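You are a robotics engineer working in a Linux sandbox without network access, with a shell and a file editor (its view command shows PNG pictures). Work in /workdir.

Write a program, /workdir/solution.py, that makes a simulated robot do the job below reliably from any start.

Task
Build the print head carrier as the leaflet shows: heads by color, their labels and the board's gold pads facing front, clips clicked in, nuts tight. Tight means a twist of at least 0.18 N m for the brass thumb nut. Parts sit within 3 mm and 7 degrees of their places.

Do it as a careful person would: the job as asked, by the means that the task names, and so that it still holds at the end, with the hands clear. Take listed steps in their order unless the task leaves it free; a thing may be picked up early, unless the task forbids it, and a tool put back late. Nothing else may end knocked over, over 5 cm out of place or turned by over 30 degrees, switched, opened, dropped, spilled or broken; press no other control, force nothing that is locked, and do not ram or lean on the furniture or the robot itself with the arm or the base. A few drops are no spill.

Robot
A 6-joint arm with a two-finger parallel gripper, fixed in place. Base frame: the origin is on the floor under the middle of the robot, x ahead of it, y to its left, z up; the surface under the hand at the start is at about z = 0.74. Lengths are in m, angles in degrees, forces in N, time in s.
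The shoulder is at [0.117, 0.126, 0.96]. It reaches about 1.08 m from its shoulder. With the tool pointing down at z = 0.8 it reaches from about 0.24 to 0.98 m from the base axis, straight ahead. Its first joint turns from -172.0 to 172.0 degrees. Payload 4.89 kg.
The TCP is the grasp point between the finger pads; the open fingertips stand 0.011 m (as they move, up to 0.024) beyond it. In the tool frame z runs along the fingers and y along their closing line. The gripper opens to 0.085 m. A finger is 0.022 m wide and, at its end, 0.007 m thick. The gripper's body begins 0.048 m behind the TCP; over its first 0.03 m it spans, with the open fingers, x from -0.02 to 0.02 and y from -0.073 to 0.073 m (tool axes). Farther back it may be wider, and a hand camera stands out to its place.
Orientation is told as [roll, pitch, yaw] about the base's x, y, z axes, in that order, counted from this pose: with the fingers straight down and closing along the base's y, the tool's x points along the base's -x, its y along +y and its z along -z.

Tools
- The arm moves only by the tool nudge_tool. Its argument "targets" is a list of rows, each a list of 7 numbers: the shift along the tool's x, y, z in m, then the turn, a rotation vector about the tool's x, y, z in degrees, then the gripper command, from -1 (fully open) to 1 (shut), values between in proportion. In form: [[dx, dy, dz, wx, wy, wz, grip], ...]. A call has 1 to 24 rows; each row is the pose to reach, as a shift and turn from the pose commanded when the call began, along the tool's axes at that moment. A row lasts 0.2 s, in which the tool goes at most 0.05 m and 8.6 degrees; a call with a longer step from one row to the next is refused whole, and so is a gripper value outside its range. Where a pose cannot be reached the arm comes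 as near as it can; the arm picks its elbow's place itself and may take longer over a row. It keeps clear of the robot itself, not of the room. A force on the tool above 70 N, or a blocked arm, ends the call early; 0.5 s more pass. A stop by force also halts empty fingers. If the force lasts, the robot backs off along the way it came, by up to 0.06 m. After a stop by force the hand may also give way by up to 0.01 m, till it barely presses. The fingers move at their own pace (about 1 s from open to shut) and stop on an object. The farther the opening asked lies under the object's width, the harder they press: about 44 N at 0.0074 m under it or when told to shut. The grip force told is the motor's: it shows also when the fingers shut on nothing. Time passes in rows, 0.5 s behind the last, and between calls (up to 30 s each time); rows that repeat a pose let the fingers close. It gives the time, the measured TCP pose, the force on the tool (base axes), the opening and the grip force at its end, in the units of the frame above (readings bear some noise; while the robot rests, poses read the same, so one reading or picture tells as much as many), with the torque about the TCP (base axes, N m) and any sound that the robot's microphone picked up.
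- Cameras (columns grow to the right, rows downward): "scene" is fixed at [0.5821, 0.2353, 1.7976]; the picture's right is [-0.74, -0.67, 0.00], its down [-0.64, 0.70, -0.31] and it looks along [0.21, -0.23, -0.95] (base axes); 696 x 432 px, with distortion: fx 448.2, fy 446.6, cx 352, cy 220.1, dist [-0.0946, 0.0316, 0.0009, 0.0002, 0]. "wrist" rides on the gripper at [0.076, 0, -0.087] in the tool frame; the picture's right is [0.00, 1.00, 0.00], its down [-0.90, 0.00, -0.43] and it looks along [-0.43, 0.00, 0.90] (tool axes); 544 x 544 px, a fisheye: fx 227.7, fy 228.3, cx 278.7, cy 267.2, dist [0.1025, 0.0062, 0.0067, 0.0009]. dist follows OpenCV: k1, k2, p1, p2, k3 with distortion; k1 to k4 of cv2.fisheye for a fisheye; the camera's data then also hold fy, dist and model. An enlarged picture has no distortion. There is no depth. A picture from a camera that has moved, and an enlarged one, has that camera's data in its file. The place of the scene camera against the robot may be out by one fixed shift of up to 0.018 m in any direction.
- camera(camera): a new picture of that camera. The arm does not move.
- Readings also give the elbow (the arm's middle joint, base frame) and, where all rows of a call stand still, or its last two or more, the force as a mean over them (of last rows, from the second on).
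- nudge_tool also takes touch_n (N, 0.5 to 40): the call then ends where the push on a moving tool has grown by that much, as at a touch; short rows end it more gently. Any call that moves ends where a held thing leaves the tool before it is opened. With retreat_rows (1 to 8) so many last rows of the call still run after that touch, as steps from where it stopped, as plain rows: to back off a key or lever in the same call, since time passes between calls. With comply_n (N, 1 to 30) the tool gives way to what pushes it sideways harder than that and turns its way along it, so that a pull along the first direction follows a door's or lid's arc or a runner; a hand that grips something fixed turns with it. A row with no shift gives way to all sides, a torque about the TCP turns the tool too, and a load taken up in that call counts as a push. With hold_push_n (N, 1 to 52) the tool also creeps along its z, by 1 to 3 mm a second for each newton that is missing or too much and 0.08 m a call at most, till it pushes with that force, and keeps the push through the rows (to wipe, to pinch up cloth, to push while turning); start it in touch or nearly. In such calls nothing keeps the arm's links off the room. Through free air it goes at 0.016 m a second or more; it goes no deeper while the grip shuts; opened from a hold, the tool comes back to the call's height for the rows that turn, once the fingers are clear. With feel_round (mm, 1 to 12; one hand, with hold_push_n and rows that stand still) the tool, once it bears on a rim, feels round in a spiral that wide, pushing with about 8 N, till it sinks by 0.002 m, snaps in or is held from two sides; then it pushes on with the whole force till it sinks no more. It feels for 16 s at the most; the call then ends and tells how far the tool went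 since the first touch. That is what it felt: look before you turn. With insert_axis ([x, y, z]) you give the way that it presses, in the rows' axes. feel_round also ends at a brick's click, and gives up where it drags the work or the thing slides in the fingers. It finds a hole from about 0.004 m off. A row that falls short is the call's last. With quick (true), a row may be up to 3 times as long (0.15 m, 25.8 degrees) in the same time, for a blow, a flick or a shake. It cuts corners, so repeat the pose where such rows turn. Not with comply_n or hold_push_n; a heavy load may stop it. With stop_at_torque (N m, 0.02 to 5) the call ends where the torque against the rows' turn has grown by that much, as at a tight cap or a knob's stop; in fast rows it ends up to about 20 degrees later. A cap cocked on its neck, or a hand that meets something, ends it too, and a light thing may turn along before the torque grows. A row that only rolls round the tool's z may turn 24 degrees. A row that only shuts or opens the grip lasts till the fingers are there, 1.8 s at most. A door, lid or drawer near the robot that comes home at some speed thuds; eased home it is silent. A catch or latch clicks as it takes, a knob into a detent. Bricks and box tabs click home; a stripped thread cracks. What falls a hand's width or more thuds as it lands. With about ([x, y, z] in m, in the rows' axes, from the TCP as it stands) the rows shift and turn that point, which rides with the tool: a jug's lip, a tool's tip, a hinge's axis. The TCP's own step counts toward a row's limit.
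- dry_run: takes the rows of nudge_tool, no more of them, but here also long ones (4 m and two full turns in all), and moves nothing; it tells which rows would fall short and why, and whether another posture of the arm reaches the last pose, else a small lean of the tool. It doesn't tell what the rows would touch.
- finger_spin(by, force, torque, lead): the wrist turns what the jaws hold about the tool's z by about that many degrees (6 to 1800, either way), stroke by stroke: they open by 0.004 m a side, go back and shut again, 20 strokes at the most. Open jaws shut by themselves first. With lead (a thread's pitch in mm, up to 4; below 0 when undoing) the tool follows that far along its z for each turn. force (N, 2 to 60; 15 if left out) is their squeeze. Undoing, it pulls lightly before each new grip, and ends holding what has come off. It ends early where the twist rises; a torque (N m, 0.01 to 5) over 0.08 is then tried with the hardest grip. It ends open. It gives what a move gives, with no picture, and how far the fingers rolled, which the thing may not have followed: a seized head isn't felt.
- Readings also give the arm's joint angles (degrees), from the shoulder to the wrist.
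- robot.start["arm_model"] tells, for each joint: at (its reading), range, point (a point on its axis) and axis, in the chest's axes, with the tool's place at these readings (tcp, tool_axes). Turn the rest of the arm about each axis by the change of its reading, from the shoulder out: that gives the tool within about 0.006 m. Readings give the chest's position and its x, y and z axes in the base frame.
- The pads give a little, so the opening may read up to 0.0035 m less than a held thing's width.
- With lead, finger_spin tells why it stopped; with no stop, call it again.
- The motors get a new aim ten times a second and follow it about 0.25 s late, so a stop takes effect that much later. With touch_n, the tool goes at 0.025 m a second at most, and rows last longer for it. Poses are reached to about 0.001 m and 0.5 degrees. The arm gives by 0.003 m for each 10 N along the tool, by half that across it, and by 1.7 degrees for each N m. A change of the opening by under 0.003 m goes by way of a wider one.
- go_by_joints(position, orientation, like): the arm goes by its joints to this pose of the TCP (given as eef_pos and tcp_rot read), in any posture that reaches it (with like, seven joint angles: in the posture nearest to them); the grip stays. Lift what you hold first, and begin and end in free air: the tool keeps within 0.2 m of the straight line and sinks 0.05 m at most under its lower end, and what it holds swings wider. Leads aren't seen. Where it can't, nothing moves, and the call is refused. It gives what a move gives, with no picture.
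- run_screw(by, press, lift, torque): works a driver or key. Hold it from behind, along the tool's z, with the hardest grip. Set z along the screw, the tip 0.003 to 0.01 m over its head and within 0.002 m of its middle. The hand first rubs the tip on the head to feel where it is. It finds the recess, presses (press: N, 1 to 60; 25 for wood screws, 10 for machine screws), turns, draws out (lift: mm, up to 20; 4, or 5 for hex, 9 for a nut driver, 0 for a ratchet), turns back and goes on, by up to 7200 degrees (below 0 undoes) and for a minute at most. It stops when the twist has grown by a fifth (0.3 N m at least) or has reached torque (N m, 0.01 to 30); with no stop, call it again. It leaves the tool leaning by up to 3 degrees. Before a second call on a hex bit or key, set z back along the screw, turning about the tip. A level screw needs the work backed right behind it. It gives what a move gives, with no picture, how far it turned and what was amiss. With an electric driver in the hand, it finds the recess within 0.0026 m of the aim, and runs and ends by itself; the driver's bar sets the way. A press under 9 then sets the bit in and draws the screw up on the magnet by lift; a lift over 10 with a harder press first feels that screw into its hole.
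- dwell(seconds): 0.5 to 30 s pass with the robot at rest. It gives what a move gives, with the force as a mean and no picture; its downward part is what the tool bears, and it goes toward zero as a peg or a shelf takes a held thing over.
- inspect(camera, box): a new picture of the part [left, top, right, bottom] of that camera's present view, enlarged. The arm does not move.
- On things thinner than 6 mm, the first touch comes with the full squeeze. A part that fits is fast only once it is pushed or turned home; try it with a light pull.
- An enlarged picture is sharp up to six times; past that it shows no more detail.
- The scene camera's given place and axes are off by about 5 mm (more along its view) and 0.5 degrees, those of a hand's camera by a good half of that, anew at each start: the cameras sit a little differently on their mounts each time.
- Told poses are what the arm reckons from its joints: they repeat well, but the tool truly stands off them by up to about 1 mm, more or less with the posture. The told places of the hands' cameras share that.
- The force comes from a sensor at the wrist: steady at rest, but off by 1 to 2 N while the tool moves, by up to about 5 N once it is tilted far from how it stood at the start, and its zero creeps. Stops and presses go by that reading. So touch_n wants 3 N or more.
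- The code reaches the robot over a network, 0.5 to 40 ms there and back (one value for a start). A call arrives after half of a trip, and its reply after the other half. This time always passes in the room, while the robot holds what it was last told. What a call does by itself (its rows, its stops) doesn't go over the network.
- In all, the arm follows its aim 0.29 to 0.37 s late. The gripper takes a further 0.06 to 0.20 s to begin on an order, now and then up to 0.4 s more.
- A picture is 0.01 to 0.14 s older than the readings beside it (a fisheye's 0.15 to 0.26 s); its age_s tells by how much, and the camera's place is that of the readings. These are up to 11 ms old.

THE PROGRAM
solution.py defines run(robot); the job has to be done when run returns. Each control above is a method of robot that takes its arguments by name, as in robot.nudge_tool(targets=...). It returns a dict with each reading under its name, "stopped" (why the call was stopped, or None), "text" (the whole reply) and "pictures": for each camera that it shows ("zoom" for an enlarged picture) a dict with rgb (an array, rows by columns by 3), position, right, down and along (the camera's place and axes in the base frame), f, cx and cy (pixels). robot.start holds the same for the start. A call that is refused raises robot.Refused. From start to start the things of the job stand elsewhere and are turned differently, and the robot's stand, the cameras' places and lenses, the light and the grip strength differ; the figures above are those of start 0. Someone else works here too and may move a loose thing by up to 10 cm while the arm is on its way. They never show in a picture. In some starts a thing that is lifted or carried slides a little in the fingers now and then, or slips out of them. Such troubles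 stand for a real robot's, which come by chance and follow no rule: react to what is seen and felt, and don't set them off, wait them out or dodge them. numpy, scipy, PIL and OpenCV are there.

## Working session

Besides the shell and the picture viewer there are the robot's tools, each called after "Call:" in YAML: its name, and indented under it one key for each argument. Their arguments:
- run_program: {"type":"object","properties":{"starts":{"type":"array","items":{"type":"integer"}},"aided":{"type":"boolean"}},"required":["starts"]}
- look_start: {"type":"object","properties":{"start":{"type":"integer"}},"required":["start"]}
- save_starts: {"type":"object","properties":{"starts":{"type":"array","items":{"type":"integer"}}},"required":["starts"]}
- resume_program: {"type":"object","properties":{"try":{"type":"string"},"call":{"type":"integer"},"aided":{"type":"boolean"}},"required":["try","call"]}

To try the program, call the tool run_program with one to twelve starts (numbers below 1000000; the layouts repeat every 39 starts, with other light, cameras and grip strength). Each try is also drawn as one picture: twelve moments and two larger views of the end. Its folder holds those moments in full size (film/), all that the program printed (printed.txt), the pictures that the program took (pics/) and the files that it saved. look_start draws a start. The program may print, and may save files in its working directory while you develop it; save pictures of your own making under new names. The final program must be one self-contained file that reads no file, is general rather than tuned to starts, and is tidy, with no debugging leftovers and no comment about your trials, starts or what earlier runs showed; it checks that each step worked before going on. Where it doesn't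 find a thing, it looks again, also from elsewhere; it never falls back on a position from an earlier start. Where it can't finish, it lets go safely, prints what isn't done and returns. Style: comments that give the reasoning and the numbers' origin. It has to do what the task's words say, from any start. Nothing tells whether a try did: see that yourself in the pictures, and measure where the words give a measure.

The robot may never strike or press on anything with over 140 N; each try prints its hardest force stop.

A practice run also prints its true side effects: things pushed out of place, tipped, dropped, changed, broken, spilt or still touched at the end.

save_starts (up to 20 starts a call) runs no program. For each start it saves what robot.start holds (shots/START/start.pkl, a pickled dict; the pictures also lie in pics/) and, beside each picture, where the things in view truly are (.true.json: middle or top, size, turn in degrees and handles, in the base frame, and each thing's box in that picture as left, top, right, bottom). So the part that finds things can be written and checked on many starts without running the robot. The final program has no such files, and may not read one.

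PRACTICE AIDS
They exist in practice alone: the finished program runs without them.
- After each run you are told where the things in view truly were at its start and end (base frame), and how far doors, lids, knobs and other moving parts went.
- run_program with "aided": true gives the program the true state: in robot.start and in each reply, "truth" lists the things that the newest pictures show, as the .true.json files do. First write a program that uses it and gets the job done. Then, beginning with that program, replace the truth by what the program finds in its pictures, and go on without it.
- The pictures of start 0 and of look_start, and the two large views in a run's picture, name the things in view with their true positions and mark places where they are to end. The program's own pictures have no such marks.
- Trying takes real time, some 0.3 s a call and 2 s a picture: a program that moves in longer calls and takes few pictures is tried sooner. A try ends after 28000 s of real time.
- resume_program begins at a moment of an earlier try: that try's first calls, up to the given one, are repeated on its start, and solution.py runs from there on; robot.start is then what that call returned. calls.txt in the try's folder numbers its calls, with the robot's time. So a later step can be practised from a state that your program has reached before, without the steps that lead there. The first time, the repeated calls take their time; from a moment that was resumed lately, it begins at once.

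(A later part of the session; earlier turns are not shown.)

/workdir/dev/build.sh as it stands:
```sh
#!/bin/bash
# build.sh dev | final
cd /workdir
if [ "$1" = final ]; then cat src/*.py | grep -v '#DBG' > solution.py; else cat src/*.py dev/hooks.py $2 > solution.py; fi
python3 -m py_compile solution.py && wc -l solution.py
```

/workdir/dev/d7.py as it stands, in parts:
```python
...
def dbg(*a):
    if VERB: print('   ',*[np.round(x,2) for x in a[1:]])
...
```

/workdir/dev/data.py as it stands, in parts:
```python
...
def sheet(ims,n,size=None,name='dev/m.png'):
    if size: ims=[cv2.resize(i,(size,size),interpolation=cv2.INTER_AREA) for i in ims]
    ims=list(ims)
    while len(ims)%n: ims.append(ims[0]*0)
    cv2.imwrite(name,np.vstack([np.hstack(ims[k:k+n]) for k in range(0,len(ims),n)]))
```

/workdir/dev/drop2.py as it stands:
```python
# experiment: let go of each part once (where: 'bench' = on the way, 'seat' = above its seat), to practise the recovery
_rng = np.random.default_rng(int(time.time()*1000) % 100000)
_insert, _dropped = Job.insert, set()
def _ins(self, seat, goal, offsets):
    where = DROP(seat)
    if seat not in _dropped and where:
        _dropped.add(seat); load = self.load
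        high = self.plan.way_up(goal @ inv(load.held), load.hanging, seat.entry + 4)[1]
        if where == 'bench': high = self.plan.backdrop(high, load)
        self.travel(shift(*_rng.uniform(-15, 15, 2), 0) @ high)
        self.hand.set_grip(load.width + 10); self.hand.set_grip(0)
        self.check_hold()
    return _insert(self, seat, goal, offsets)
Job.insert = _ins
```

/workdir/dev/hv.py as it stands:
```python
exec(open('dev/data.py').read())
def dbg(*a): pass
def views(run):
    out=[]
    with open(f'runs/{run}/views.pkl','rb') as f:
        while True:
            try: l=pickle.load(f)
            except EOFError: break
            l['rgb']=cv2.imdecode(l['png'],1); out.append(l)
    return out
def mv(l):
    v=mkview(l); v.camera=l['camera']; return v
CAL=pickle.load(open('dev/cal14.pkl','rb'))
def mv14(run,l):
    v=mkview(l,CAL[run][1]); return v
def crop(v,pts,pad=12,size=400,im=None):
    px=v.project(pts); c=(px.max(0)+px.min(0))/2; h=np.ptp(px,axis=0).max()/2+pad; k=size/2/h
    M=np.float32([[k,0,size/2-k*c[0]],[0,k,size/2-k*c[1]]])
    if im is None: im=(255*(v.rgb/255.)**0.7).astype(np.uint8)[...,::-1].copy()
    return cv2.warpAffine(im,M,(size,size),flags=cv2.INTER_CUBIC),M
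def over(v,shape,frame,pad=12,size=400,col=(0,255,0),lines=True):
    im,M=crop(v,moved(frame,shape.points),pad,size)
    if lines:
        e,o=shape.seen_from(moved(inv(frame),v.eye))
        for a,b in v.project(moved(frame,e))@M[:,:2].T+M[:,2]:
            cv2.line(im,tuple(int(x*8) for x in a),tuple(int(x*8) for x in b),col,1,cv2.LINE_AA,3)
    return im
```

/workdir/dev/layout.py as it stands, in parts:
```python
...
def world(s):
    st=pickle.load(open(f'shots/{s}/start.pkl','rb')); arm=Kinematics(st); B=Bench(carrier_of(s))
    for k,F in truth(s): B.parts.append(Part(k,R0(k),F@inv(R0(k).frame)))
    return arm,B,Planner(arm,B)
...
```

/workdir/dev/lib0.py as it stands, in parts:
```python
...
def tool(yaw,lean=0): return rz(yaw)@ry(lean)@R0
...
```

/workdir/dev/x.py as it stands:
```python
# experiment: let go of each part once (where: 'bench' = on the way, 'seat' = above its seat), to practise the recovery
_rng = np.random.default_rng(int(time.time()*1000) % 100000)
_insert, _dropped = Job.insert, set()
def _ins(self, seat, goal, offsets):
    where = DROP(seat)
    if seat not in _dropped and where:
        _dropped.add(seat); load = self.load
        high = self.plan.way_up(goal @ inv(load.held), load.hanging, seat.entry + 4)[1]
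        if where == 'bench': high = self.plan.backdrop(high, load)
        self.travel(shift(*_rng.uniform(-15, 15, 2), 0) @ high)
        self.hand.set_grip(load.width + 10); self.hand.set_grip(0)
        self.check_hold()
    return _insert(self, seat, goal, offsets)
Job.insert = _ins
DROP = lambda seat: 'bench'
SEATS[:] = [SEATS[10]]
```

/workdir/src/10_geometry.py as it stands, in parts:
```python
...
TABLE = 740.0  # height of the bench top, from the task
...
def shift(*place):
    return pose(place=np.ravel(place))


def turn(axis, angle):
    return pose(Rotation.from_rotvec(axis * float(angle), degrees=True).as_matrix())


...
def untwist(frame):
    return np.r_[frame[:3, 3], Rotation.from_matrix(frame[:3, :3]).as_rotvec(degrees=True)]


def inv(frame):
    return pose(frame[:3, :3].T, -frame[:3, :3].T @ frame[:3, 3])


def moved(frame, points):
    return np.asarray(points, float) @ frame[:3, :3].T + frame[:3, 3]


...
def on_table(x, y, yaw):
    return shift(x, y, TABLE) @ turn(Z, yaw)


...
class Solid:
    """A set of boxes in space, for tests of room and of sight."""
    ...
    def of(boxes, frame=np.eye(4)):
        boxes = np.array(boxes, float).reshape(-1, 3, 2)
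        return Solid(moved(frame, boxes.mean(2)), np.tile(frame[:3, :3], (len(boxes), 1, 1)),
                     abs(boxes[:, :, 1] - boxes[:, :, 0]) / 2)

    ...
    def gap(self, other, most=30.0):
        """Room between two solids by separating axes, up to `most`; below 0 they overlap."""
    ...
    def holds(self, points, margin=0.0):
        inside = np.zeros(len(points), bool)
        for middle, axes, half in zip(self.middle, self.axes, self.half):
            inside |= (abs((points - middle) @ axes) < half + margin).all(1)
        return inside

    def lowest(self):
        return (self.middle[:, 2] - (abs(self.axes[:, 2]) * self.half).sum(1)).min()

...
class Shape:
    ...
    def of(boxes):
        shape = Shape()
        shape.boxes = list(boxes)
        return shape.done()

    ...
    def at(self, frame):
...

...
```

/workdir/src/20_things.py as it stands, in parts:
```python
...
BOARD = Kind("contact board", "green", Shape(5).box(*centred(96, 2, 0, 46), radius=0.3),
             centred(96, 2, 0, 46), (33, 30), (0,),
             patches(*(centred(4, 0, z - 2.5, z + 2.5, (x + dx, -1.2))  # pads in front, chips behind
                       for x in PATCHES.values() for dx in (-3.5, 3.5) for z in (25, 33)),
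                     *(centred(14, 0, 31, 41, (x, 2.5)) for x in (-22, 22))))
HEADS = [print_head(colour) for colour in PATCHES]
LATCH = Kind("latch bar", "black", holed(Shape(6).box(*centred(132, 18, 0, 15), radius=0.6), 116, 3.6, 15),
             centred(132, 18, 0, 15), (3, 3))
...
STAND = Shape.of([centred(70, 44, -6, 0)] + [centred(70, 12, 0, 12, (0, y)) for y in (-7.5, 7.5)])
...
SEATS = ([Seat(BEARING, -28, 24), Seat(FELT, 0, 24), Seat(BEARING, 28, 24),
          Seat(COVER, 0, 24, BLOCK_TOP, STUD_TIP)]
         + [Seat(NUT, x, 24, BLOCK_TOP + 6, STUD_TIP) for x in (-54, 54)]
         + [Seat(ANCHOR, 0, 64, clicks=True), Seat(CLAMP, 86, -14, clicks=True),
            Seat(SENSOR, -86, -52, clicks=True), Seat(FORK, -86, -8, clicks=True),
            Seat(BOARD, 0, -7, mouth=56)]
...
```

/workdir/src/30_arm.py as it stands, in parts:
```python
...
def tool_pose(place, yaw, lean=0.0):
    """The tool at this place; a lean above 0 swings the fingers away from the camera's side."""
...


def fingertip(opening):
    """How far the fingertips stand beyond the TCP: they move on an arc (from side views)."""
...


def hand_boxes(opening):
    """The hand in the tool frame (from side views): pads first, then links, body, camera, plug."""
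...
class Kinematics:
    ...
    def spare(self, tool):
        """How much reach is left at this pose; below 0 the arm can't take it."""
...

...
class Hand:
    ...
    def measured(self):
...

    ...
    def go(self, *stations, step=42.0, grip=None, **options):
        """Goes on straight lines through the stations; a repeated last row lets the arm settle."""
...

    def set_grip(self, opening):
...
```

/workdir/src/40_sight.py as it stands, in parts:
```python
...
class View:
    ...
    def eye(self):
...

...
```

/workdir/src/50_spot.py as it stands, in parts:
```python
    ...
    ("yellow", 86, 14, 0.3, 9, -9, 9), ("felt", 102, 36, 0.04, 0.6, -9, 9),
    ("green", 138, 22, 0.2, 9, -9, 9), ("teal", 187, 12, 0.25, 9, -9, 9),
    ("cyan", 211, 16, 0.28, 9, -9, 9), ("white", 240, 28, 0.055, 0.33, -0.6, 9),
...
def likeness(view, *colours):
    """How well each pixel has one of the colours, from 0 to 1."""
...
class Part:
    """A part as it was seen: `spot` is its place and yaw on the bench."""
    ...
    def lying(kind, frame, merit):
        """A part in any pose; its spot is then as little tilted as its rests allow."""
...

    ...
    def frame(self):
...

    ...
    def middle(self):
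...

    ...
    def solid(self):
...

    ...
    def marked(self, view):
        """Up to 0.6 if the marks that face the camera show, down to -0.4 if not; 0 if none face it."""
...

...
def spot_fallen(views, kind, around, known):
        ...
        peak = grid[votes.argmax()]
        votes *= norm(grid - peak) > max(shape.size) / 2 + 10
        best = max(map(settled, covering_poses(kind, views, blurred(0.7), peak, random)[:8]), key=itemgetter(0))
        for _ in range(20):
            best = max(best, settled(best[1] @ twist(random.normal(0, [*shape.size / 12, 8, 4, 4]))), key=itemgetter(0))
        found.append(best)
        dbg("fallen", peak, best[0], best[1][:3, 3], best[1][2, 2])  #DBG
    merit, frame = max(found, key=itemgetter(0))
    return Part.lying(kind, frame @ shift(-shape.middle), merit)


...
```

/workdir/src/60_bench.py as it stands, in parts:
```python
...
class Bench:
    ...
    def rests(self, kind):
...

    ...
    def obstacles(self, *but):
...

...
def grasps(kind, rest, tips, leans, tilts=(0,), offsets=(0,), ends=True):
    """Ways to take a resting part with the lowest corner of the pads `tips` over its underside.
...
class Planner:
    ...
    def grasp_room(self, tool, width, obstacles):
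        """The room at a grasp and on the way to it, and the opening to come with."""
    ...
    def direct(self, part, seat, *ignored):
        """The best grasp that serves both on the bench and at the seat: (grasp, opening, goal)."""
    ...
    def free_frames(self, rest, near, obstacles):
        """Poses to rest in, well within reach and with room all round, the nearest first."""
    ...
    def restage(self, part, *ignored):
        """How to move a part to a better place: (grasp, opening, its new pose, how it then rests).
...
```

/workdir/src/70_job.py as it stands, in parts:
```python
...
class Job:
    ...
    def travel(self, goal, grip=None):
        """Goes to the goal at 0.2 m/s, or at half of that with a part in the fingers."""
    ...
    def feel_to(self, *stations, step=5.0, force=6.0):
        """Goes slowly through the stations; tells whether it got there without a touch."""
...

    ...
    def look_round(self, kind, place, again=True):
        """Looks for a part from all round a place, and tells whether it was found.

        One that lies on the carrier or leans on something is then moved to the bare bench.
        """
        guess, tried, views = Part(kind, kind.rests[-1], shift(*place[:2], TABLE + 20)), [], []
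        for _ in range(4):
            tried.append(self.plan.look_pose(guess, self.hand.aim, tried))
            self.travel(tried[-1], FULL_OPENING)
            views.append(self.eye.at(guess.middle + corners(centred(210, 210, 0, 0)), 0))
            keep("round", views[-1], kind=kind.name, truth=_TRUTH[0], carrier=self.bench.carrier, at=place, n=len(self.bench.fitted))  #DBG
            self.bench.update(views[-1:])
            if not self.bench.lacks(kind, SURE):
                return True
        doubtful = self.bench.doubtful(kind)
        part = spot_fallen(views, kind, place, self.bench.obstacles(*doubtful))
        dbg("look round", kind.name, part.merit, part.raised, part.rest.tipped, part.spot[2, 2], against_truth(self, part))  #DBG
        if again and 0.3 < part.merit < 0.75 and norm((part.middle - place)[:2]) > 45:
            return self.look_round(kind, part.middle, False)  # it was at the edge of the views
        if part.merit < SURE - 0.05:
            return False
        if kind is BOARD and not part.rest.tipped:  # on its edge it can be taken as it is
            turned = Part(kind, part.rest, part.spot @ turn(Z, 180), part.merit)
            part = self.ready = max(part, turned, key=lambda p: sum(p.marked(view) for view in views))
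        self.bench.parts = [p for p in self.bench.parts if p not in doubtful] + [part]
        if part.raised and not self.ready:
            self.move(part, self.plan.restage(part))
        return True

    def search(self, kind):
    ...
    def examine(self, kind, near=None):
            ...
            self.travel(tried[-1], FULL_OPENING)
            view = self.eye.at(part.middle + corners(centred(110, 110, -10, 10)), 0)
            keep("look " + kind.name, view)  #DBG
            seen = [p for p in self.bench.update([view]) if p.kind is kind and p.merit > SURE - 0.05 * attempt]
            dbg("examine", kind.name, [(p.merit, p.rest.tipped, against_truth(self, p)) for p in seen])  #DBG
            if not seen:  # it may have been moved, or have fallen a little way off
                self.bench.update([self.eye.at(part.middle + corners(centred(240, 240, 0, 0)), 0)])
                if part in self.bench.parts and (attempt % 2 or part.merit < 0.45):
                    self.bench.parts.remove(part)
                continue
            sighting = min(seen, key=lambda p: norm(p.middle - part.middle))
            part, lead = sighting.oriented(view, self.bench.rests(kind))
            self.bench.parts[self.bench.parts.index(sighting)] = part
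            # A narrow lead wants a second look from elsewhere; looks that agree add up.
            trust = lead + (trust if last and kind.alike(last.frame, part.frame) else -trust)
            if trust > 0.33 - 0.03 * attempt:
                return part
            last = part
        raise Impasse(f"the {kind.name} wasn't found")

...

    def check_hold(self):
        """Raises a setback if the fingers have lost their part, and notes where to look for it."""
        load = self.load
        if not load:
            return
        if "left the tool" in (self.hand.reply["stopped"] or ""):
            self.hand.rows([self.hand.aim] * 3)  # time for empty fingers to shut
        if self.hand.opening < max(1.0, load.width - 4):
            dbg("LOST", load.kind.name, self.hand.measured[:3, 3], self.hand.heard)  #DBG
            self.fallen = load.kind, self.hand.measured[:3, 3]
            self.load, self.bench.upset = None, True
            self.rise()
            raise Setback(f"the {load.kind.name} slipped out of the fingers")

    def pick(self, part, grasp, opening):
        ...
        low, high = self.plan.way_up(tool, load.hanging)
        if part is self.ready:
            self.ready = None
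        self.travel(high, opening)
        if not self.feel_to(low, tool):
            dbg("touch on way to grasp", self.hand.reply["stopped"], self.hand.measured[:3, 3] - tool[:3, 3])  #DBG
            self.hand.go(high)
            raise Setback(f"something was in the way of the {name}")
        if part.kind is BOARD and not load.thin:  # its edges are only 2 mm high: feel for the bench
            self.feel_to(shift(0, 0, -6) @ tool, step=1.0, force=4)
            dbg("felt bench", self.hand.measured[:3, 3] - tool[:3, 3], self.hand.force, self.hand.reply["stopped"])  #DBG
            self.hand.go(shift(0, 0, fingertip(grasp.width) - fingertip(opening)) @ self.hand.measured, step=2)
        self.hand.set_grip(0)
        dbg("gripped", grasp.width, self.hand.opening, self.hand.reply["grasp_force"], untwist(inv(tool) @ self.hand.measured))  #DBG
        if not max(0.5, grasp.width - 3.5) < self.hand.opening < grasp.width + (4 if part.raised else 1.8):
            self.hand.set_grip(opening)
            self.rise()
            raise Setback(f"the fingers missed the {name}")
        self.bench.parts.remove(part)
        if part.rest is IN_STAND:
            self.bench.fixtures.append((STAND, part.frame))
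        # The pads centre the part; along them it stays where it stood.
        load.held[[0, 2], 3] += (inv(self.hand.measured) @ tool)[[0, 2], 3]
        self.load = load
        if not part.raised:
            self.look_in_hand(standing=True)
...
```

```bash
cd /workdir; python3 - <<'EOF'
def sub(s,a,b,n=1):
    assert s.count(a)>=1,a
    return s.replace(a,b)
p='src/50_spot.py'; s=open(p).read()
s=sub(s,'''    return Part.lying(kind, frame @ shift(-shape.middle), merit)
''','''    flips = [np.eye(4)] + [turn(axis, 180) for axis in (X, Y, Z) if kind is BOARD]  # told apart by its pads
    return max((Part.lying(kind, frame @ flip @ shift(-shape.middle), merit) for flip in flips),
               key=lambda part: sum(part.marked(view) for view in views))
''')
open(p,'w').write(s)
p='src/70_job.py'; s=open(p).read()
s=sub(s,'''        if kind is BOARD and not part.rest.tipped:  # on its edge it can be taken as it is
            turned = Part(kind, part.rest, part.spot @ turn(Z, 180), part.merit)
            part = self.ready = max(part, turned, key=lambda p: sum(p.marked(view) for view in views))
        self.bench.parts = [p for p in self.bench.parts if p not in doubtful] + [part]
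        if part.raised and not self.ready:
''','''        self.bench.parts = [p for p in self.bench.parts if p not in doubtful] + [part]
        if kind is BOARD and not part.rest.tipped:  # on its edge it can be taken as it is
            self.ready = part
        elif part.raised:
''')
open(p,'w').write(s)
EOF
python3 dev/d7.py '023_*' | cut -c1-130
python3 - <<'EOF'
p='/workdir/dev/drop2.py'; s=open(p).read()
s=s.replace("        self.hand.set_grip(load.width + 10)","        if seat.kind is BOARD and FLAT: self.hand.go(self.hand.aim @ turn(X, _rng.choice([-1, 1]) * 25) @ turn(Z, _rng.uniform(-40, 40)))\n        self.hand.set_grip(load.width + 10)")
open(p,'w').write("FLAT = True\n"+s)
EOF
(cat dev/drop2.py; echo "DROP = lambda seat: 'bench'"; echo "SEATS[:] = [SEATS[10]]"; echo "import builtins; print = lambda *a: dbg('PRINT', *a)") > dev/x.py; dev/build.sh dev dev/x.py
```

```text
023_start42 17 contact board 0.74 [-0.44  0.14 -0.18] tilt 9 8 off 4 6.8s [0.33 0.35 0.33 0.31]
023_start42 32 contact board 0.41 [ -6.05 -12.88 -10.09] tilt 53 8 off 146 8.8s [-0.12 -0.21 -0.22 -0.13]
023_start42 36 contact board 0.82 [-0.63  0.43 -0.5 ] tilt 8 8 off 14 4.0s [0.4  0.31 0.5  0.37]
023_start42 51 contact board 0.36 [-5.55 13.16 -8.92] tilt 127 8 off 146 10.6s [-0.26 -0.06 -0.13 -0.21]
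023_start42 55 contact board 0.76 [-0.73  0.36 -0.56] tilt 8 8 off 14 3.5s [0.31 0.4  0.43 0.38]
023_start42 70 contact board 0.45 [-3.1   4.11 -5.93] tilt 131 8 off 146 8.7s [-0.16 -0.24 -0.2  -0.21]
023_start44 17 contact board 0.9 [-0.86 -0.1  -0.24] tilt 0 0 off 3 3.2s [0.48 0.37 0.53 0.41]
023_start44 32 contact board 0.94 [-1.1   0.11 -0.42] tilt 0 0 off 3 3.1s [0.58 0.41 0.57 0.46]
023_start44 47 contact board 0.9 [-0.88  0.03 -0.36] tilt 0 0 off 4 4.1s [0.57 0.46 0.57 0.34]
023_start44 62 contact board 0.94 [-0.82  0.17  0.06] tilt 0 0 off 3 4.3s [0.59 0.4  0.56 0.44]
023_start44 77 contact board 0.87 [-0.95  0.26 -0.51] tilt 0 0 off 3 3.3s [0.58 0.43 0.54 0.46]
023_start44 92 contact board 0.95 [-0.95 -0.02 -0.46] tilt 0 0 off 3 3.2s [0.55 0.42 0.56 0.41]
1954 solution.py
```

Call:
run_program:
  starts: [43,45]
  aided: true

```text
start 43: the program ran to its end; ended at 111 s after 67 calls; force stops 0; side effects: none; picture: runs/024_start43/film.png
truly, at the start (base frame, m): rod bearing middle [0.625, 0.493, 0.75], turned 110.0 degrees; rod bearing middle [0.741, 0.303, 0.75], turned 127.0 degrees; oil felt middle [0.8, 0.332, 0.75], turned 13.0 degrees; bearing cover middle [0.613, 0.237, 0.749], turned 73.0 degrees; contact board middle [0.909, 0.305, 0.769], turned -75.0 degrees; brass thumb nut middle [0.842, 0.346, 0.748], turned -76.0 degrees; brass thumb nut middle [0.756, 0.486, 0.748], turned -115.0 degrees; encoder fork middle [0.577, 0.079, 0.753], turned -70.0 degrees; line sensor middle [0.813, -0.044, 0.754], turned -15.0 degrees; cable clamp middle [0.699, -0.335, 0.752], turned -93.0 degrees; belt anchor middle [0.953, -0.068, 0.751], turned 134.0 degrees; black print head middle [0.64, 0.036, 0.772], turned -110.0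 degrees; cyan print head middle [0.832, -0.099, 0.772], turned -69.0 degrees; magenta print head middle [0.661, -0.166, 0.772], turned -84.0 degrees; yellow print head middle [0.818, -0.23, 0.772], turned 61.0 degrees; latch bar middle [1.024, -0.237, 0.747], turned -162.0 degrees
truly, at the end (base frame, m): rod bearing middle [0.625, 0.493, 0.75], turned 110.0 degrees; rod bearing middle [0.741, 0.303, 0.75], turned 127.0 degrees; oil felt middle [0.8, 0.332, 0.75], turned 13.0 degrees; bearing cover middle [0.613, 0.237, 0.749], turned 73.0 degrees; contact board middle [0.686, 0.103, 0.741], turned -76.0 degrees; brass thumb nut middle [0.842, 0.346, 0.748], turned -76.0 degrees; brass thumb nut middle [0.756, 0.486, 0.748], turned -115.0 degrees; encoder fork middle [0.577, 0.079, 0.753], turned -70.0 degrees; line sensor middle [0.813, -0.044, 0.754], turned -15.0 degrees; cable clamp middle [0.699, -0.335, 0.752], turned -93.0 degrees; belt anchor middle [0.953, -0.068, 0.751], turned 134.0 degrees; black print head middle [0.64, 0.036, 0.772], turned -110.0 degrees; cyan print head middle [0.832, -0.099, 0.772], turned -69.0 degrees; magenta print head middle [0.661, -0.166, 0.772], turned -84.0 degrees; yellow print head middle [0.818, -0.23, 0.772], turned 61.0 degrees; latch bar middle [1.024, -0.237, 0.747], turned -162.0 degrees

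start 45: the program ran to its end; ended at 354 s after 199 calls; force stops 0; side effects: none; picture: runs/024_start45/film.png
truly, at the start (base frame, m): rod bearing middle [0.759, -0.077, 0.75], turned -151.0 degrees; rod bearing middle [0.911, 0.415, 0.75], turned -4.0 degrees; oil felt middle [0.579, 0.145, 0.75], turned -8.0 degrees; bearing cover middle [0.749, 0.29, 0.749], turned 98.0 degrees; contact board middle [0.905, 0.287, 0.769], turned -84.0 degrees; brass thumb nut middle [0.667, 0.432, 0.748], turned -104.0 degrees; brass thumb nut middle [0.754, 0.423, 0.748], turned -60.0 degrees; encoder fork middle [0.935, -0.297, 0.753], turned -150.0 degrees; line sensor middle [0.718, -0.286, 0.754], turned 143.0 degrees; cable clamp middle [0.539, 0.064, 0.752], turned -150.0 degrees; belt anchor middle [0.509, -0.11, 0.751], turned -160.0 degrees; black print head middle [0.775, -0.152, 0.772], turned -92.0 degrees; cyan print head middle [0.679, -0.157, 0.772], turned -85.0 degrees; magenta print head middle [0.792, -0.232, 0.772], turned -74.0 degrees; yellow print head middle [0.694, -0.219, 0.772], turned 156.0 degrees; latch bar middle [0.712, -0.37, 0.747], turned -51.0 degrees
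truly, at the end (base frame, m): rod bearing middle [0.759, -0.077, 0.75], turned -151.0 degrees; rod bearing middle [0.911, 0.415, 0.75], turned -4.0 degrees; oil felt middle [0.58, 0.145, 0.75], turned -7.0 degrees; bearing cover middle [0.749, 0.29, 0.749], turned 98.0 degrees; contact board middle [0.571, 0.087, 0.741], turned -63.0 degrees; brass thumb nut middle [0.667, 0.432, 0.748], turned -104.0 degrees; brass thumb nut middle [0.754, 0.423, 0.748], turned -60.0 degrees; encoder fork middle [0.935, -0.297, 0.753], turned -150.0 degrees; line sensor middle [0.718, -0.286, 0.754], turned 143.0 degrees; cable clamp middle [0.539, 0.064, 0.752], turned -150.0 degrees; belt anchor middle [0.509, -0.11, 0.751], turned -160.0 degrees; black print head middle [0.775, -0.152, 0.772], turned -92.0 degrees; cyan print head middle [0.679, -0.157, 0.772], turned -85.0 degrees; magenta print head middle [0.792, -0.232, 0.772], turned -74.0 degrees; yellow print head middle [0.694, -0.219, 0.772], turned 156.0 degrees; latch bar middle [0.712, -0.37, 0.747], turned -51.0 degrees
```

```bash
cd /workdir; for s in 43 45; do grep -v -E "bias|^ \[|pic " runs/024_start$s/dbg.txt | cut -c1-170 | sed -n 9,30p; echo; done
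```

```text
 105 in hand A [-0.02 0.3 0.02 0.01 0.02 -0.11] 1.00
 119 LOST contact board [686.6 106.11 924.52] 
 121 PRINT Trying again: the contact board slipped out of the fingers.
 121 SETBACK the contact board slipped out of the fingers
 129 examine contact board [[0.69 1 [ -0.52 -0.18 0. -179.99 90. ]]]
 129 oriented [[1 0.69 -0.36] [1 0.69 -0.32] [1 0.69 -0.06] [1 0.69 0.35]]
 129 PRINT Trying again: no way was found to take the contact board.
 129 SETBACK no way was found to take the contact board
 135 examine contact board [[0.69 1 [ -0.77 -0.12 0. 180. 90. ]]]
 135 oriented [[1 0.69 -0.36] [1 0.69 -0.32] [1 0.69 -0.08] [1 0.69 0.35]]
 135 PRINT Trying again: no way was found to take the contact board.
 135 SETBACK no way was found to take the contact board
 142 examine contact board [[0.69 1 [ -0.45 -0.11 0. -180. 90. ]]]
 142 oriented [[1 0.69 -0.36] [1 0.69 -0.31] [1 0.69 -0.06] [1 0.69 0.35]]
 142 PRINT Trying again: no way was found to take the contact board.
 142 SETBACK no way was found to take the contact board
 147 examine contact board [[0.69 1 [ -0.45 -0.08 0. -179.99 90. ]]]
 147 oriented [[1 0.69 -0.35] [1 0.69 -0.31] [1 0.69 -0.06] [1 0.69 0.35]]
 147 PRINT Trying again: no way was found to take the contact board.
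 147 SETBACK no way was found to take the contact board
 153 examine contact board [[0.69 1 [ -0.5 -0.07 0. 179.9 90. ]]]
 153 oriented [[1 0.69 -0.32] [1 0.69 -0.32] [1 0.69 -0.08] [1 0.69 0.35]]

 104 in hand A [-0.26 -0.31 0.03 -0.01 0.07 -0.1 ] 0.98
 118 LOST contact board [634.62 63.79 925.88] thud
 119 PRINT Trying again: the contact board slipped out of the fingers.
 119 SETBACK the contact board slipped out of the fingers
 145 fallen [664.62 109.79 742. ] 0.93 [648.84 84.64 744.04] 0.07
 145 look round contact board 0.93 True 1 1.00 [-0.16 0.64 -0.96 -0.32 95. ]
 145 PRINT Trying again: no way was found to take the contact board.
 145 SETBACK no way was found to take the contact board
 154 examine contact board []
 162 examine contact board []
 203 survey missing []
 231 fallen [648. 82.81 742. ] 0.85 [648.69 84.76 744.56] 0.09
 231 look round contact board 0.85 True 1 1.00 [-0.31 0.76 -0.44 -0.37 95. ]
 231 PRINT Trying again: no way was found to take the contact board.
 231 SETBACK no way was found to take the contact board
 237 examine contact board []
 246 examine contact board []
 285 survey missing []
 318 fallen [652.09 86.25 742. ] 0.90 [648.67 84.71 744.43] 0.10
 318 look round contact board 0.90 True 1 0.99 [-0.33 0.71 -0.57 -0.32 95. ]
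 318 PRINT Trying again: no way was found to take the contact board.
 318 SETBACK no way was found to take the contact board
```

```bash
cd /workdir; cat > dev/d8.py <<'EOF'
exec(open('dev/layout.py').read())
rng=np.random.default_rng(1)
for s in range(20):
    arm,B,P=world(s); b0=next(p for p in B.parts if p.kind is BOARD)
    B.fitted=SEATS[:10]; B.parts=[p for p in B.parts if p.kind in HEADS+[LATCH]]; B.fixtures.append((STAND,b0.frame)); out=[]
    for k in range(4):
        for _ in range(50):
            u=rng.uniform(); xy=(1-u)*b0.middle[:2]+u*moved(B.carrier,[0,-160,0])[:2]+rng.normal(0,30,2)
            part=Part(BOARD,BOARD.rests[1+k%2],on_table(*xy,rng.uniform(0,360)))
            if part.solid.gap(B.obstacles())>0: break
        B.parts.append(part); t0=time.time(); m=P.restage(part); B.parts.remove(part)
        if not m: out.append(f'none(gap {part.solid.gap(B.obstacles()):.0f} spare {arm.spare(tool_pose([*xy,TABLE+22],0)):.0f})'); continue
        laid=Part(BOARD,m[3],m[2]@inv(m[3].frame)); B.parts.append(laid); d=P.direct(laid,SEATS[10]); B.parts.remove(laid)
        out.append(f'c{m[0].cost:.0f} '+(f'd{d[0].cost:.0f} o{d[1]:.0f}' if d else 'NO DIRECT'))
    print(s,out)
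    if len(sys.argv)>1:
        G=list(grasps(BOARD,part.rest,.5,(0,10)))
        print(len(G),[(round(g.cost,1),round(Solid.of(hand_boxes(g.width+2),part.rest.frame@g.holding).lowest(),2),round(Solid.of(hand_boxes(g.width+2),part.rest.frame@g.holding).gap(BOARD.shape.at(part.rest.frame)),1),P.grasp_room(part.frame@g.taking,g.width,B.obstacles())) for g in G]); break
EOF
python3 dev/d8.py v
```

```text
0 ['c14 d2 o55', 'c9 d2 o55', 'c9 d2 o55', 'none(gap 15 spare 258)']
6 [(np.float64(9.1), np.float64(0.77), np.float64(1.0), (np.float64(-2.299999999999976), np.float64(52.0))), (np.float64(14.1), np.float64(0.77), np.float64(1.0), (np.float64(0.16666666666672114), np.float64(60.0))), (np.float64(14.1), np.float64(0.77), np.float64(1.0), (np.float64(-2.299999999999976), np.float64(52.0))), (np.float64(9.1), np.float64(0.77), np.float64(1.0), (np.float64(-2.299999999999976), np.float64(52.000000000000014))), (np.float64(14.1), np.float64(0.77), np.float64(1.0), (np.float64(-2.299999999999976), np.float64(52.000000000000014))), (np.float64(14.1), np.float64(0.77), np.float64(1.0), (np.float64(0.16666666666672114), np.float64(60.000000000000014)))]
```

```bash
cd /workdir; python3 dev/d8.py | cut -c1-150
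```

```text
0 ['c14 d2 o55', 'c9 d2 o55', 'c9 d2 o55', 'none(gap 15 spare 258)']
1 ['c9 d2 o55', 'c9 d2 o55', 'c9 d2 o55', 'c9 d2 o55']
2 ['none(gap 5 spare 240)', 'c9 d2 o55', 'c9 d2 o55', 'c9 d2 o55']
3 ['c9 d2 o55', 'none(gap 30 spare 223)', 'c9 d2 o55', 'c9 d2 o55']
4 ['c9 d2 o55', 'c9 d2 o55', 'c14 d2 o55', 'c9 d2 o55']
5 ['c9 d6 o55', 'c9 d6 o55', 'c9 d6 o55', 'c9 d6 o55']
6 ['c9 d2 o55', 'c9 d2 o55', 'c9 d2 o55', 'c9 d2 o55']
7 ['c9 d2 o55', 'c9 d2 o55', 'c9 d2 o55', 'c9 d2 o55']
8 ['c9 d2 o55', 'c9 d2 o55', 'c9 d2 o55', 'c9 d2 o55']
9 ['c9 d2 o55', 'c9 d2 o55', 'c9 d2 o55', 'c9 d2 o55']
10 ['c9 d2 o55', 'c9 d2 o55', 'c9 d2 o55', 'c9 d2 o55']
11 ['c14 d2 o55', 'c9 d2 o55', 'c14 d2 o55', 'c9 d2 o55']
12 ['c9 d2 o55', 'c9 d2 o55', 'c9 d2 o55', 'c9 d2 o55']
13 ['c9 d2 o55', 'c9 d2 o55', 'c14 d2 o55', 'c9 d2 o55']
14 ['c9 d2 o55', 'c9 d2 o55', 'c9 d2 o55', 'c9 d2 o55']
15 ['c9 d2 o55', 'c14 d2 o55', 'c9 d2 o55', 'c9 d2 o55']
16 ['none(gap 11 spare 243)', 'c9 d2 o55', 'c9 d2 o55', 'c9 d2 o55']
17 ['c9 d2 o55', 'c9 d2 o55', 'c9 d2 o55', 'c14 d2 o55']
18 ['c9 d2 o55', 'c14 d2 o55', 'none(gap 1 spare -11)', 'c9 d2 o55']
19 ['c9 d4 o55', 'c9 d4 o55', 'c9 d4 o55', 'c9 d4 o55']
```

```bash
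cd /workdir; python3 - <<'EOF'
p='/workdir/dev/drop2.py'; s=open(p).read()
s=s.replace("        self.travel(shift(*_rng","""        if where == 'free':
            f = self.plan.free_frames(BOARD.rests[1], self.hand.aim[:3, 3], self.bench.obstacles())[0]
            high = shift(*(f[:2, 3] - self.hand.aim[:2, 3]), 0) @ self.hand.aim
        self.travel(shift(*_rng""")
open(p,'w').write(s)
EOF
(cat dev/drop2.py; echo "DROP = lambda seat: 'free'"; echo "SEATS[:] = [SEATS[10]]"; echo "print = lambda *a: 0") > dev/x.py; dev/build.sh dev dev/x.py
```

```text
1957 solution.py
```

Call:
run_program:
  starts: [46,49]
  aided: true

```text
start 46: the program ran to its end; ended at 281 s after 183 calls; force stops 0; side effects: none; picture: runs/025_start46/film.png
truly, at the start (base frame, m): rod bearing middle [0.726, 0.364, 0.75], turned -157.0 degrees; rod bearing middle [0.828, 0.11, 0.75], turned -39.0 degrees; oil felt middle [0.585, 0.252, 0.75], turned -139.0 degrees; bearing cover middle [0.681, 0.421, 0.749], turned -1.0 degrees; contact board middle [0.821, 0.408, 0.769], turned -111.0 degrees; brass thumb nut middle [0.739, 0.51, 0.748], turned -101.0 degrees; brass thumb nut middle [0.559, 0.487, 0.748], turned 87.0 degrees; encoder fork middle [0.858, 0.181, 0.753], turned 45.0 degrees; line sensor middle [0.494, -0.18, 0.754], turned 151.0 degrees; cable clamp middle [0.884, -0.109, 0.752], turned 129.0 degrees; belt anchor middle [0.718, 0.012, 0.751], turned -77.0 degrees; black print head middle [0.608, -0.008, 0.772], turned -135.0 degrees; cyan print head middle [0.532, -0.009, 0.772], turned -57.0 degrees; magenta print head middle [0.58, -0.128, 0.772], turned -78.0 degrees; yellow print head middle [0.743, -0.162, 0.772], turned 60.0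 degrees; latch bar middle [0.722, -0.054, 0.747], turned -22.0 degrees
truly, at the end (base frame, m): rod bearing middle [0.726, 0.364, 0.75], turned -157.0 degrees; rod bearing middle [0.828, 0.11, 0.75], turned -39.0 degrees; oil felt middle [0.585, 0.252, 0.75], turned -139.0 degrees; bearing cover middle [0.681, 0.421, 0.749], turned -1.0 degrees; contact board middle [0.628, 0.45, 0.746], turned -137.0 degrees; brass thumb nut middle [0.739, 0.51, 0.748], turned -101.0 degrees; brass thumb nut middle [0.559, 0.487, 0.748], turned 87.0 degrees; encoder fork middle [0.858, 0.181, 0.753], turned 45.0 degrees; line sensor middle [0.494, -0.18, 0.754], turned 151.0 degrees; cable clamp middle [0.884, -0.109, 0.752], turned 129.0 degrees; belt anchor middle [0.718, 0.012, 0.751], turned -77.0 degrees; black print head middle [0.608, -0.008, 0.772], turned -135.0 degrees; cyan print head middle [0.532, -0.009, 0.772], turned -57.0 degrees; magenta print head middle [0.58, -0.128, 0.772], turned -78.0 degrees; yellow print head middle [0.743, -0.162, 0.772], turned 60.0 degrees; latch bar middle [0.722, -0.054, 0.747], turned -22.0 degrees

start 49: the program ran to its end; ended at 221 s after 115 calls; force stops 0; side effects: none; picture: runs/025_start49/film.png
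truly, at the start (base frame, m): rod bearing middle [0.604, 0.304, 0.75], turned 70.0 degrees; rod bearing middle [0.618, 0.087, 0.75], turned -84.0 degrees; oil felt middle [0.678, 0.375, 0.75], turned -18.0 degrees; bearing cover middle [0.783, 0.536, 0.749], turned 177.0 degrees; contact board middle [0.848, 0.306, 0.769], turned -117.0 degrees; brass thumb nut middle [0.647, 0.439, 0.748], turned -119.0 degrees; brass thumb nut middle [0.844, 0.484, 0.748], turned -42.0 degrees; encoder fork middle [0.788, -0.046, 0.753], turned -25.0 degrees; line sensor middle [0.737, -0.043, 0.754], turned 16.0 degrees; cable clamp middle [0.719, -0.246, 0.752], turned 106.0 degrees; belt anchor middle [0.773, -0.15, 0.751], turned -104.0 degrees; black print head middle [0.66, 0.023, 0.772], turned -121.0 degrees; cyan print head middle [0.833, -0.135, 0.772], turned 90.0 degrees; magenta print head middle [0.725, -0.1, 0.772], turned -135.0 degrees; yellow print head middle [0.626, -0.251, 0.772], turned -71.0 degrees; latch bar middle [0.868, -0.371, 0.747], turned 56.0 degrees
truly, at the end (base frame, m): rod bearing middle [0.604, 0.304, 0.75], turned 70.0 degrees; rod bearing middle [0.617, 0.087, 0.75], turned -83.0 degrees; oil felt middle [0.678, 0.375, 0.75], turned -18.0 degrees; bearing cover middle [0.783, 0.536, 0.749], turned 177.0 degrees; contact board middle [0.656, 0.112, 0.741], turned -65.0 degrees; brass thumb nut middle [0.647, 0.439, 0.748], turned -119.0 degrees; brass thumb nut middle [0.844, 0.484, 0.748], turned -42.0 degrees; encoder fork middle [0.788, -0.046, 0.753], turned -25.0 degrees; line sensor middle [0.737, -0.043, 0.754], turned 16.0 degrees; cable clamp middle [0.719, -0.246, 0.752], turned 106.0 degrees; belt anchor middle [0.773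, -0.15, 0.751], turned -104.0 degrees; black print head middle [0.66, 0.023, 0.772], turned -121.0 degrees; cyan print head middle [0.833, -0.135, 0.772], turned 90.0 degrees; magenta print head middle [0.725, -0.1, 0.772], turned -135.0 degrees; yellow print head middle [0.626, -0.251, 0.772], turned -71.0 degrees; latch bar middle [0.868, -0.371, 0.747], turned 56.0 degrees
```

```bash
cd /workdir; for s in 46 49; do grep -v -E "bias|^ \[|pic " runs/025_start$s/dbg.txt | cut -c1-190 | sed -n 10,36p; echo; done
```

```text
 103 LOST contact board [677.27 436.78 924.35] 
 104 SETBACK the contact board slipped out of the fingers
 128 fallen [647.27 458.78 746. ] 0.00 [633.44 444.05 732.36] 0.79
 131 fallen [599.27 422.78 742. ] 0.00 [633.89 444.48 732.18] -0.79
 134 fallen [643.27 454.78 806. ] 0.00 [632.19 444.45 742.35] -0.76
 134 look round contact board 0.00 True 1 -0.00 [-628. -450. -746. 137. 94.]
 170 survey missing []
 177 examine contact board []
 184 examine contact board []
 220 survey missing []
 226 examine contact board []
 234 examine contact board []
 270 survey missing []
 278 examine contact board []
 288 examine contact board []
 326 survey missing []
 332 examine contact board []
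 339 examine contact board []
 375 survey missing []
 382 examine contact board []
 390 examine contact board []

 100 LOST contact board [716.8 423.26 925.5 ] thud
 102 SETBACK the contact board slipped out of the fingers
 110 examine contact board [[0.66 1 [ -0.16 -0.39 0. 179.86 90. ]]]
 110 oriented [[1 0.66 -0.40] [1 0.66 0.04] [1 0.66 -0.40] [1 0.66 -0.40]]
 111 restage 9.09 60.00 [778.88 114.59 799.8 ] 1 1 [-0. 0. -1.]
 120 felt bench [-0.25 -0.41 -3.58] [ 0.3 -0.3 1.6] stopped in row 7: the force on the tool changed by as much as was asked; the commanded pose now lies on the row's line, as far along as th
 123 gripped 46.00 0.00 31.50 [ 0.25 -0.19 -3.32 0.3 -0.3 -0.04]
 127 SETBACK the fingers missed the contact board
 131 examine contact board []
 140 examine contact board [[0.67 1 [ -0.01 -0.36 0. 179.62 90. ]]]
 140 oriented [[1 0.67 -0.40] [1 0.67 0.05] [1 0.67 -0.39] [1 0.67 -0.40]]
 140 restage 9.09 60.00 [778.88 114.59 799.8 ] 1 1 [-0. 0. -1.]
 150 felt bench [-0.1 0.17 -3.57] [ 0.4 -0.4 1.7] stopped in row 7: the force on the tool changed by as much as was asked; the commanded pose now lies on the row's line, as far along as the 
 153 gripped 46.00 46.10 39.70 [-0.69 0.4 0.57 0. 0. 0.02]
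 155 in hand A [-0.2 -0.03 -0.13 -0.02 -0.06 0.06] 1.00
 163 travel stopped stopped in row 20: the held thing left the tool; the commanded pose is now the measured one [711.88 136.51 886.92]
 164 LOST contact board [711.18 137.61 887.62] thudthud
 167 SETBACK the contact board slipped out of the fingers
 180 examine contact board [[0.66 1 [ 0.42 -0.47 0. 179.55 90. ]]]
 180 oriented [[1 0.66 -0.40] [1 0.66 0.27] [1 0.66 -0.40] [1 0.66 -0.40]]
 180 restage 9.09 60.00 [778.88 114.59 799.8 ] 1 1 [ 0. 0. -1.]
 190 touch on way to grasp stopped in row 4: the force on the tool changed by as much as was asked; the commanded pose now lies on the row's line, as far along as the tool got [ 0.25 0.17 16
 192 SETBACK something was in the way of the contact board
 196 examine contact board [[0.71 1 [ 0.13 0.23 0. 179.49 90. ]]]
 196 oriented [[1 0.71 -0.40] [1 0.71 -0.02] [1 0.71 -0.40] [1 0.71 -0.40]]
 196 restage 9.09 60.00 [778.88 114.59 799.8 ] 1 1 [ 0. 0. -1.]
 202 touch on way to grasp stopped in row 4: the force on the tool changed by as much as was asked; the commanded pose now lies on the row's line, as far along as the tool got [ 0.14 0.16 16
```

```bash
cd /workdir; python3 dev/d7.py '025_start46' 17; python3 - <<'EOF'
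exec(open('dev/hv.py').read())
L=[l for l in views('025_start46') if l['tag']=='round'][:4]
ims=[l['rgb'][...,::-1] for l in L]+[cv2.cvtColor(np.uint8(255*likeness(mv(l),'green')),cv2.COLOR_GRAY2BGR) for l in L]
sheet(ims,4,330)
EOF
```

```text
    [647.27 458.78 746.  ] 0.0 [633.44 444.05 732.36] 0.79
    [599.27 422.78 742.  ] 0.0 [633.89 444.48 732.18] -0.79
    [643.27 454.78 806.  ] 0.0 [632.19 444.45 742.35] -0.76
025_start46 17 contact board 0.0 [-628. -450. -746.] tilt 180 94 off 51 9.3s [ 0.   -0.37  0.   -0.37]
```

View /workdir/dev/m.png

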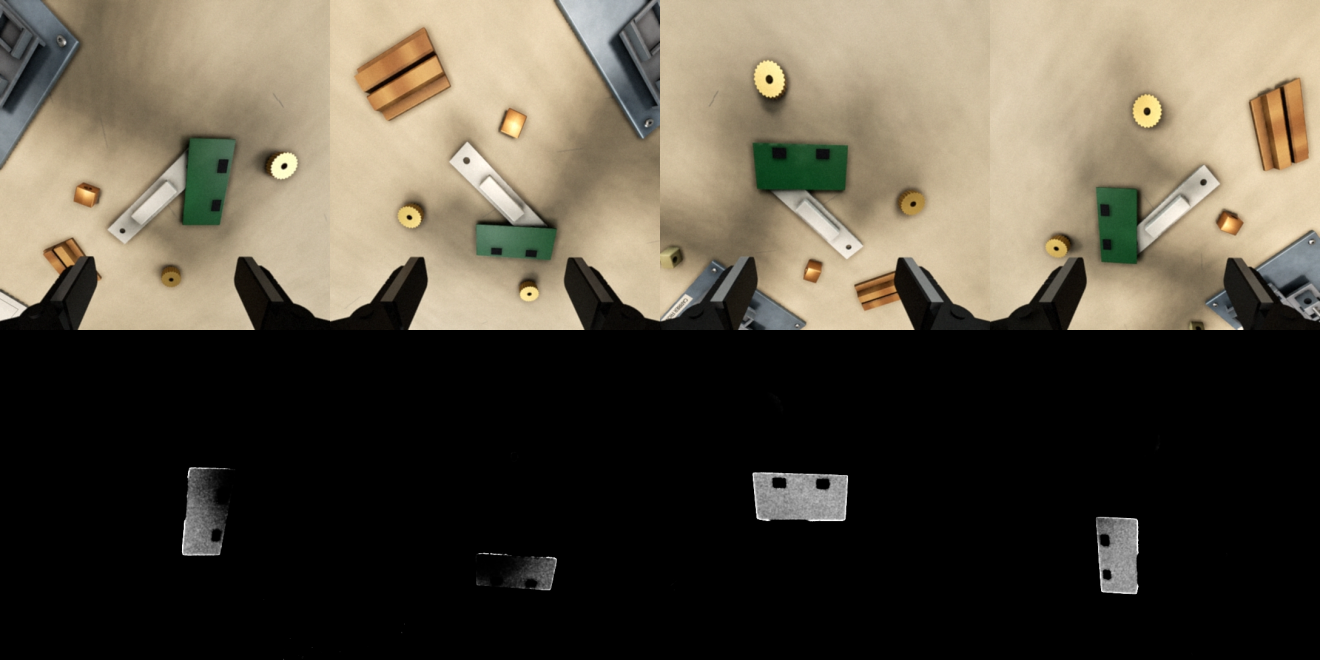

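```bash
cd /workdir; cat > dev/d9.py <<'EOF'
exec(open('dev/hv.py').read())
for run in ('025_start46','025_start49','024_start43','024_start45','022_start40','022_start41','021_start17','023_start42'):
    L=[l for l in views(run) if l['tag'] in('round','drop','look contact board') and l.get('kind','contact board')=='contact board'][:6]; out=[]
    for l in L:
        v=mv(l); a,b,li=cv2.split(v.tints); sat,hue=cv2.cartToPolar(a,b,angleInDegrees=True)
        m=np.uint8((hue>110)&(hue<215)&(sat>.2)); n,lab,st,_=cv2.connectedComponentsWithStats(m)
        if n<2: continue
        m=cv2.erode(np.uint8(lab==1+st[1:,4].argmax()),np.ones((5,5),np.uint8))>0
        if m.sum()>300: out.append('h%d-%d s%.2f l%.1f'%(*np.percentile(hue[m],[10,90]),np.median(sat[m]),np.median(li[m])))
    print(run,out)
EOF
python3 dev/d9.py
```

```text
025_start46 ['h149-159 s0.97 l-1.0', 'h161-173 s0.65 l-0.7', 'h164-178 s0.49 l-0.5', 'h158-161 s1.12 l-1.1', 'h159-162 s0.88 l-0.9', 'h161-172 s0.66 l-0.5']
025_start49 ['h147-160 s0.91 l-0.7', 'h159-161 s0.88 l-0.9', 'h159-161 s0.78 l-0.7', 'h158-160 s0.98 l-0.8', 'h159-161 s0.81 l-0.8', 'h160-164 s0.72 l-0.8']
024_start43 ['h132-160 s0.75 l-1.0', 'h156-160 s1.16 l-1.2', 'h157-160 s1.13 l-1.1', 'h158-160 s1.13 l-1.1', 'h158-160 s1.14 l-1.1', 'h157-160 s1.14 l-1.1']
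024_start45 ['h150-158 s1.08 l-1.3', 'h158-161 s0.86 l-1.1', 'h158-161 s0.93 l-1.2', 'h157-160 s1.01 l-1.3', 'h159-162 s1.02 l-1.3', 'h160-163 s1.02 l-1.2']
022_start40 ['h136-158 s0.87 l-1.3', 'h158-170 s1.00 l-1.3', 'h158-163 s1.04 l-1.1', 'h157-161 s1.18 l-1.5', 'h159-163 s1.13 l-1.6']
022_start41 ['h125-163 s0.59 l-1.1', 'h143-159 s0.87 l-1.0', 'h153-163 s0.95 l-1.6', 'h156-163 s1.03 l-1.6', 'h156-163 s1.00 l-1.6', 'h152-164 s0.86 l-1.7']
021_start17 ['h125-159 s0.65 l-1.2', 'h159-161 s0.99 l-1.0', 'h158-162 s0.90 l-1.0', 'h157-160 s0.99 l-1.1', 'h157-160 s0.98 l-1.1', 'h157-160 s0.99 l-1.1']
023_start42 ['h138-160 s0.79 l-0.9', 'h199-208 s1.51 l-0.9', 'h142-156 s0.69 l-1.6', 'h201-204 s1.35 l-0.4', 'h205-208 s1.07 l-0.2', 'h140-159 s0.70 l-1.5']
```

```bash
cd /workdir; python3 - <<'EOF'
def sub(s,a,b,n=1):
    assert s.count(a)>=1,a
    return s.replace(a,b)
p='src/50_spot.py'; s=open(p).read()
s=sub(s,'("green", 138, 22,','("green", 149, 28,')
open(p,'w').write(s)
p='src/70_job.py'; s=open(p).read()
a=s.index('        if part.kind is BOARD and not load.thin:'); b=s.index('        dbg("gripped"')
s=s[:a]+'''        if part.kind is BOARD and not load.thin:
            # Its edges are only 2 mm high: the fingertips have to slide along the bench, and a
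            # hard squeeze would force the board out under them.
            self.feel_to(shift(0, 0, -6) @ tool, step=1.0, force=4)
            dbg("felt bench", self.hand.measured[:3, 3] - tool[:3, 3], self.hand.force)  #DBG
            self.hand.go(shift(0, 0, (fingertip(grasp.width) - fingertip(opening)) / 3) @ self.hand.measured)
            self.hand.set_grip(grasp.width - 3.5)
        else:
            self.hand.set_grip(0)
'''+s[b:]
s=sub(s,'''untwist(inv(tool) @ self.hand.measured))  #DBG
        if not max(0.5, grasp.width - 3.5) < self.hand.opening < grasp.width + (4 if part.raised else 1.8):''','''untwist(inv(tool) @ self.hand.measured), self.hand.force)  #DBG
        if not self.holds(load) or self.hand.opening > grasp.width + (4 if part.raised else 1.8):''')
s=sub(s,'if self.hand.opening < max(1.0, load.width - 4):','if not self.holds(load):')
s=sub(s,'''    def check_hold(self):''','''    def holds(self, load):
        """Whether the fingers have stopped on the part; the pads give by up to 3.5 mm."""
        return self.hand.opening > max(self.hand.grip + 1, load.width - 3.5)

    def check_hold(self):''')
s=sub(s,'''                    self.bench.parts.remove(part)
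                continue
''','''                    self.bench.parts.remove(part)
                    if self.bench.upset:
                        self.look_round(kind, part.middle)
                continue
''')
open(p,'w').write(s)
p='/workdir/dev/drop2.py'; s=open(p).read()
s+='''_fit0 = Job.fit
Job.fit = lambda self, seat: _fit0(self, seat) if ONLY is None or SEATS.index(seat) in ONLY else None
ONLY = None
print = lambda *a: 0
'''
open(p,'w').write(s)
EOF
python3 dev/d7.py '025_start46' 17 | tail -1;  python3 dev/b1.py '021_*' 2>&1 | grep board; (cat dev/drop2.py; echo "DROP = lambda seat: 'free'; ONLY = [10]") > dev/x.py; dev/build.sh dev dev/x.py
```

```text
025_start46 17 contact board 0.82 [-0.06  1.12  0.34] tilt 95 94 off 51 2.7s [0.4 0.6 0.6 0.6]
021_start17 72 contact board none
021_start17 73 contact board moved 0 0.34 0.2
021_start17 74 contact board none
021_start17 75 contact board none
021_start17 76 contact board none
021_start17 77 contact board none
021_start17 78 contact board none
021_start17 79 contact board none
021_start17 80 contact board none
contact board        9 min [0.59 0.67] med [0.84 0.77 0.84 0.24 0.49] max [2.3  0.41]
1969 solution.py
```

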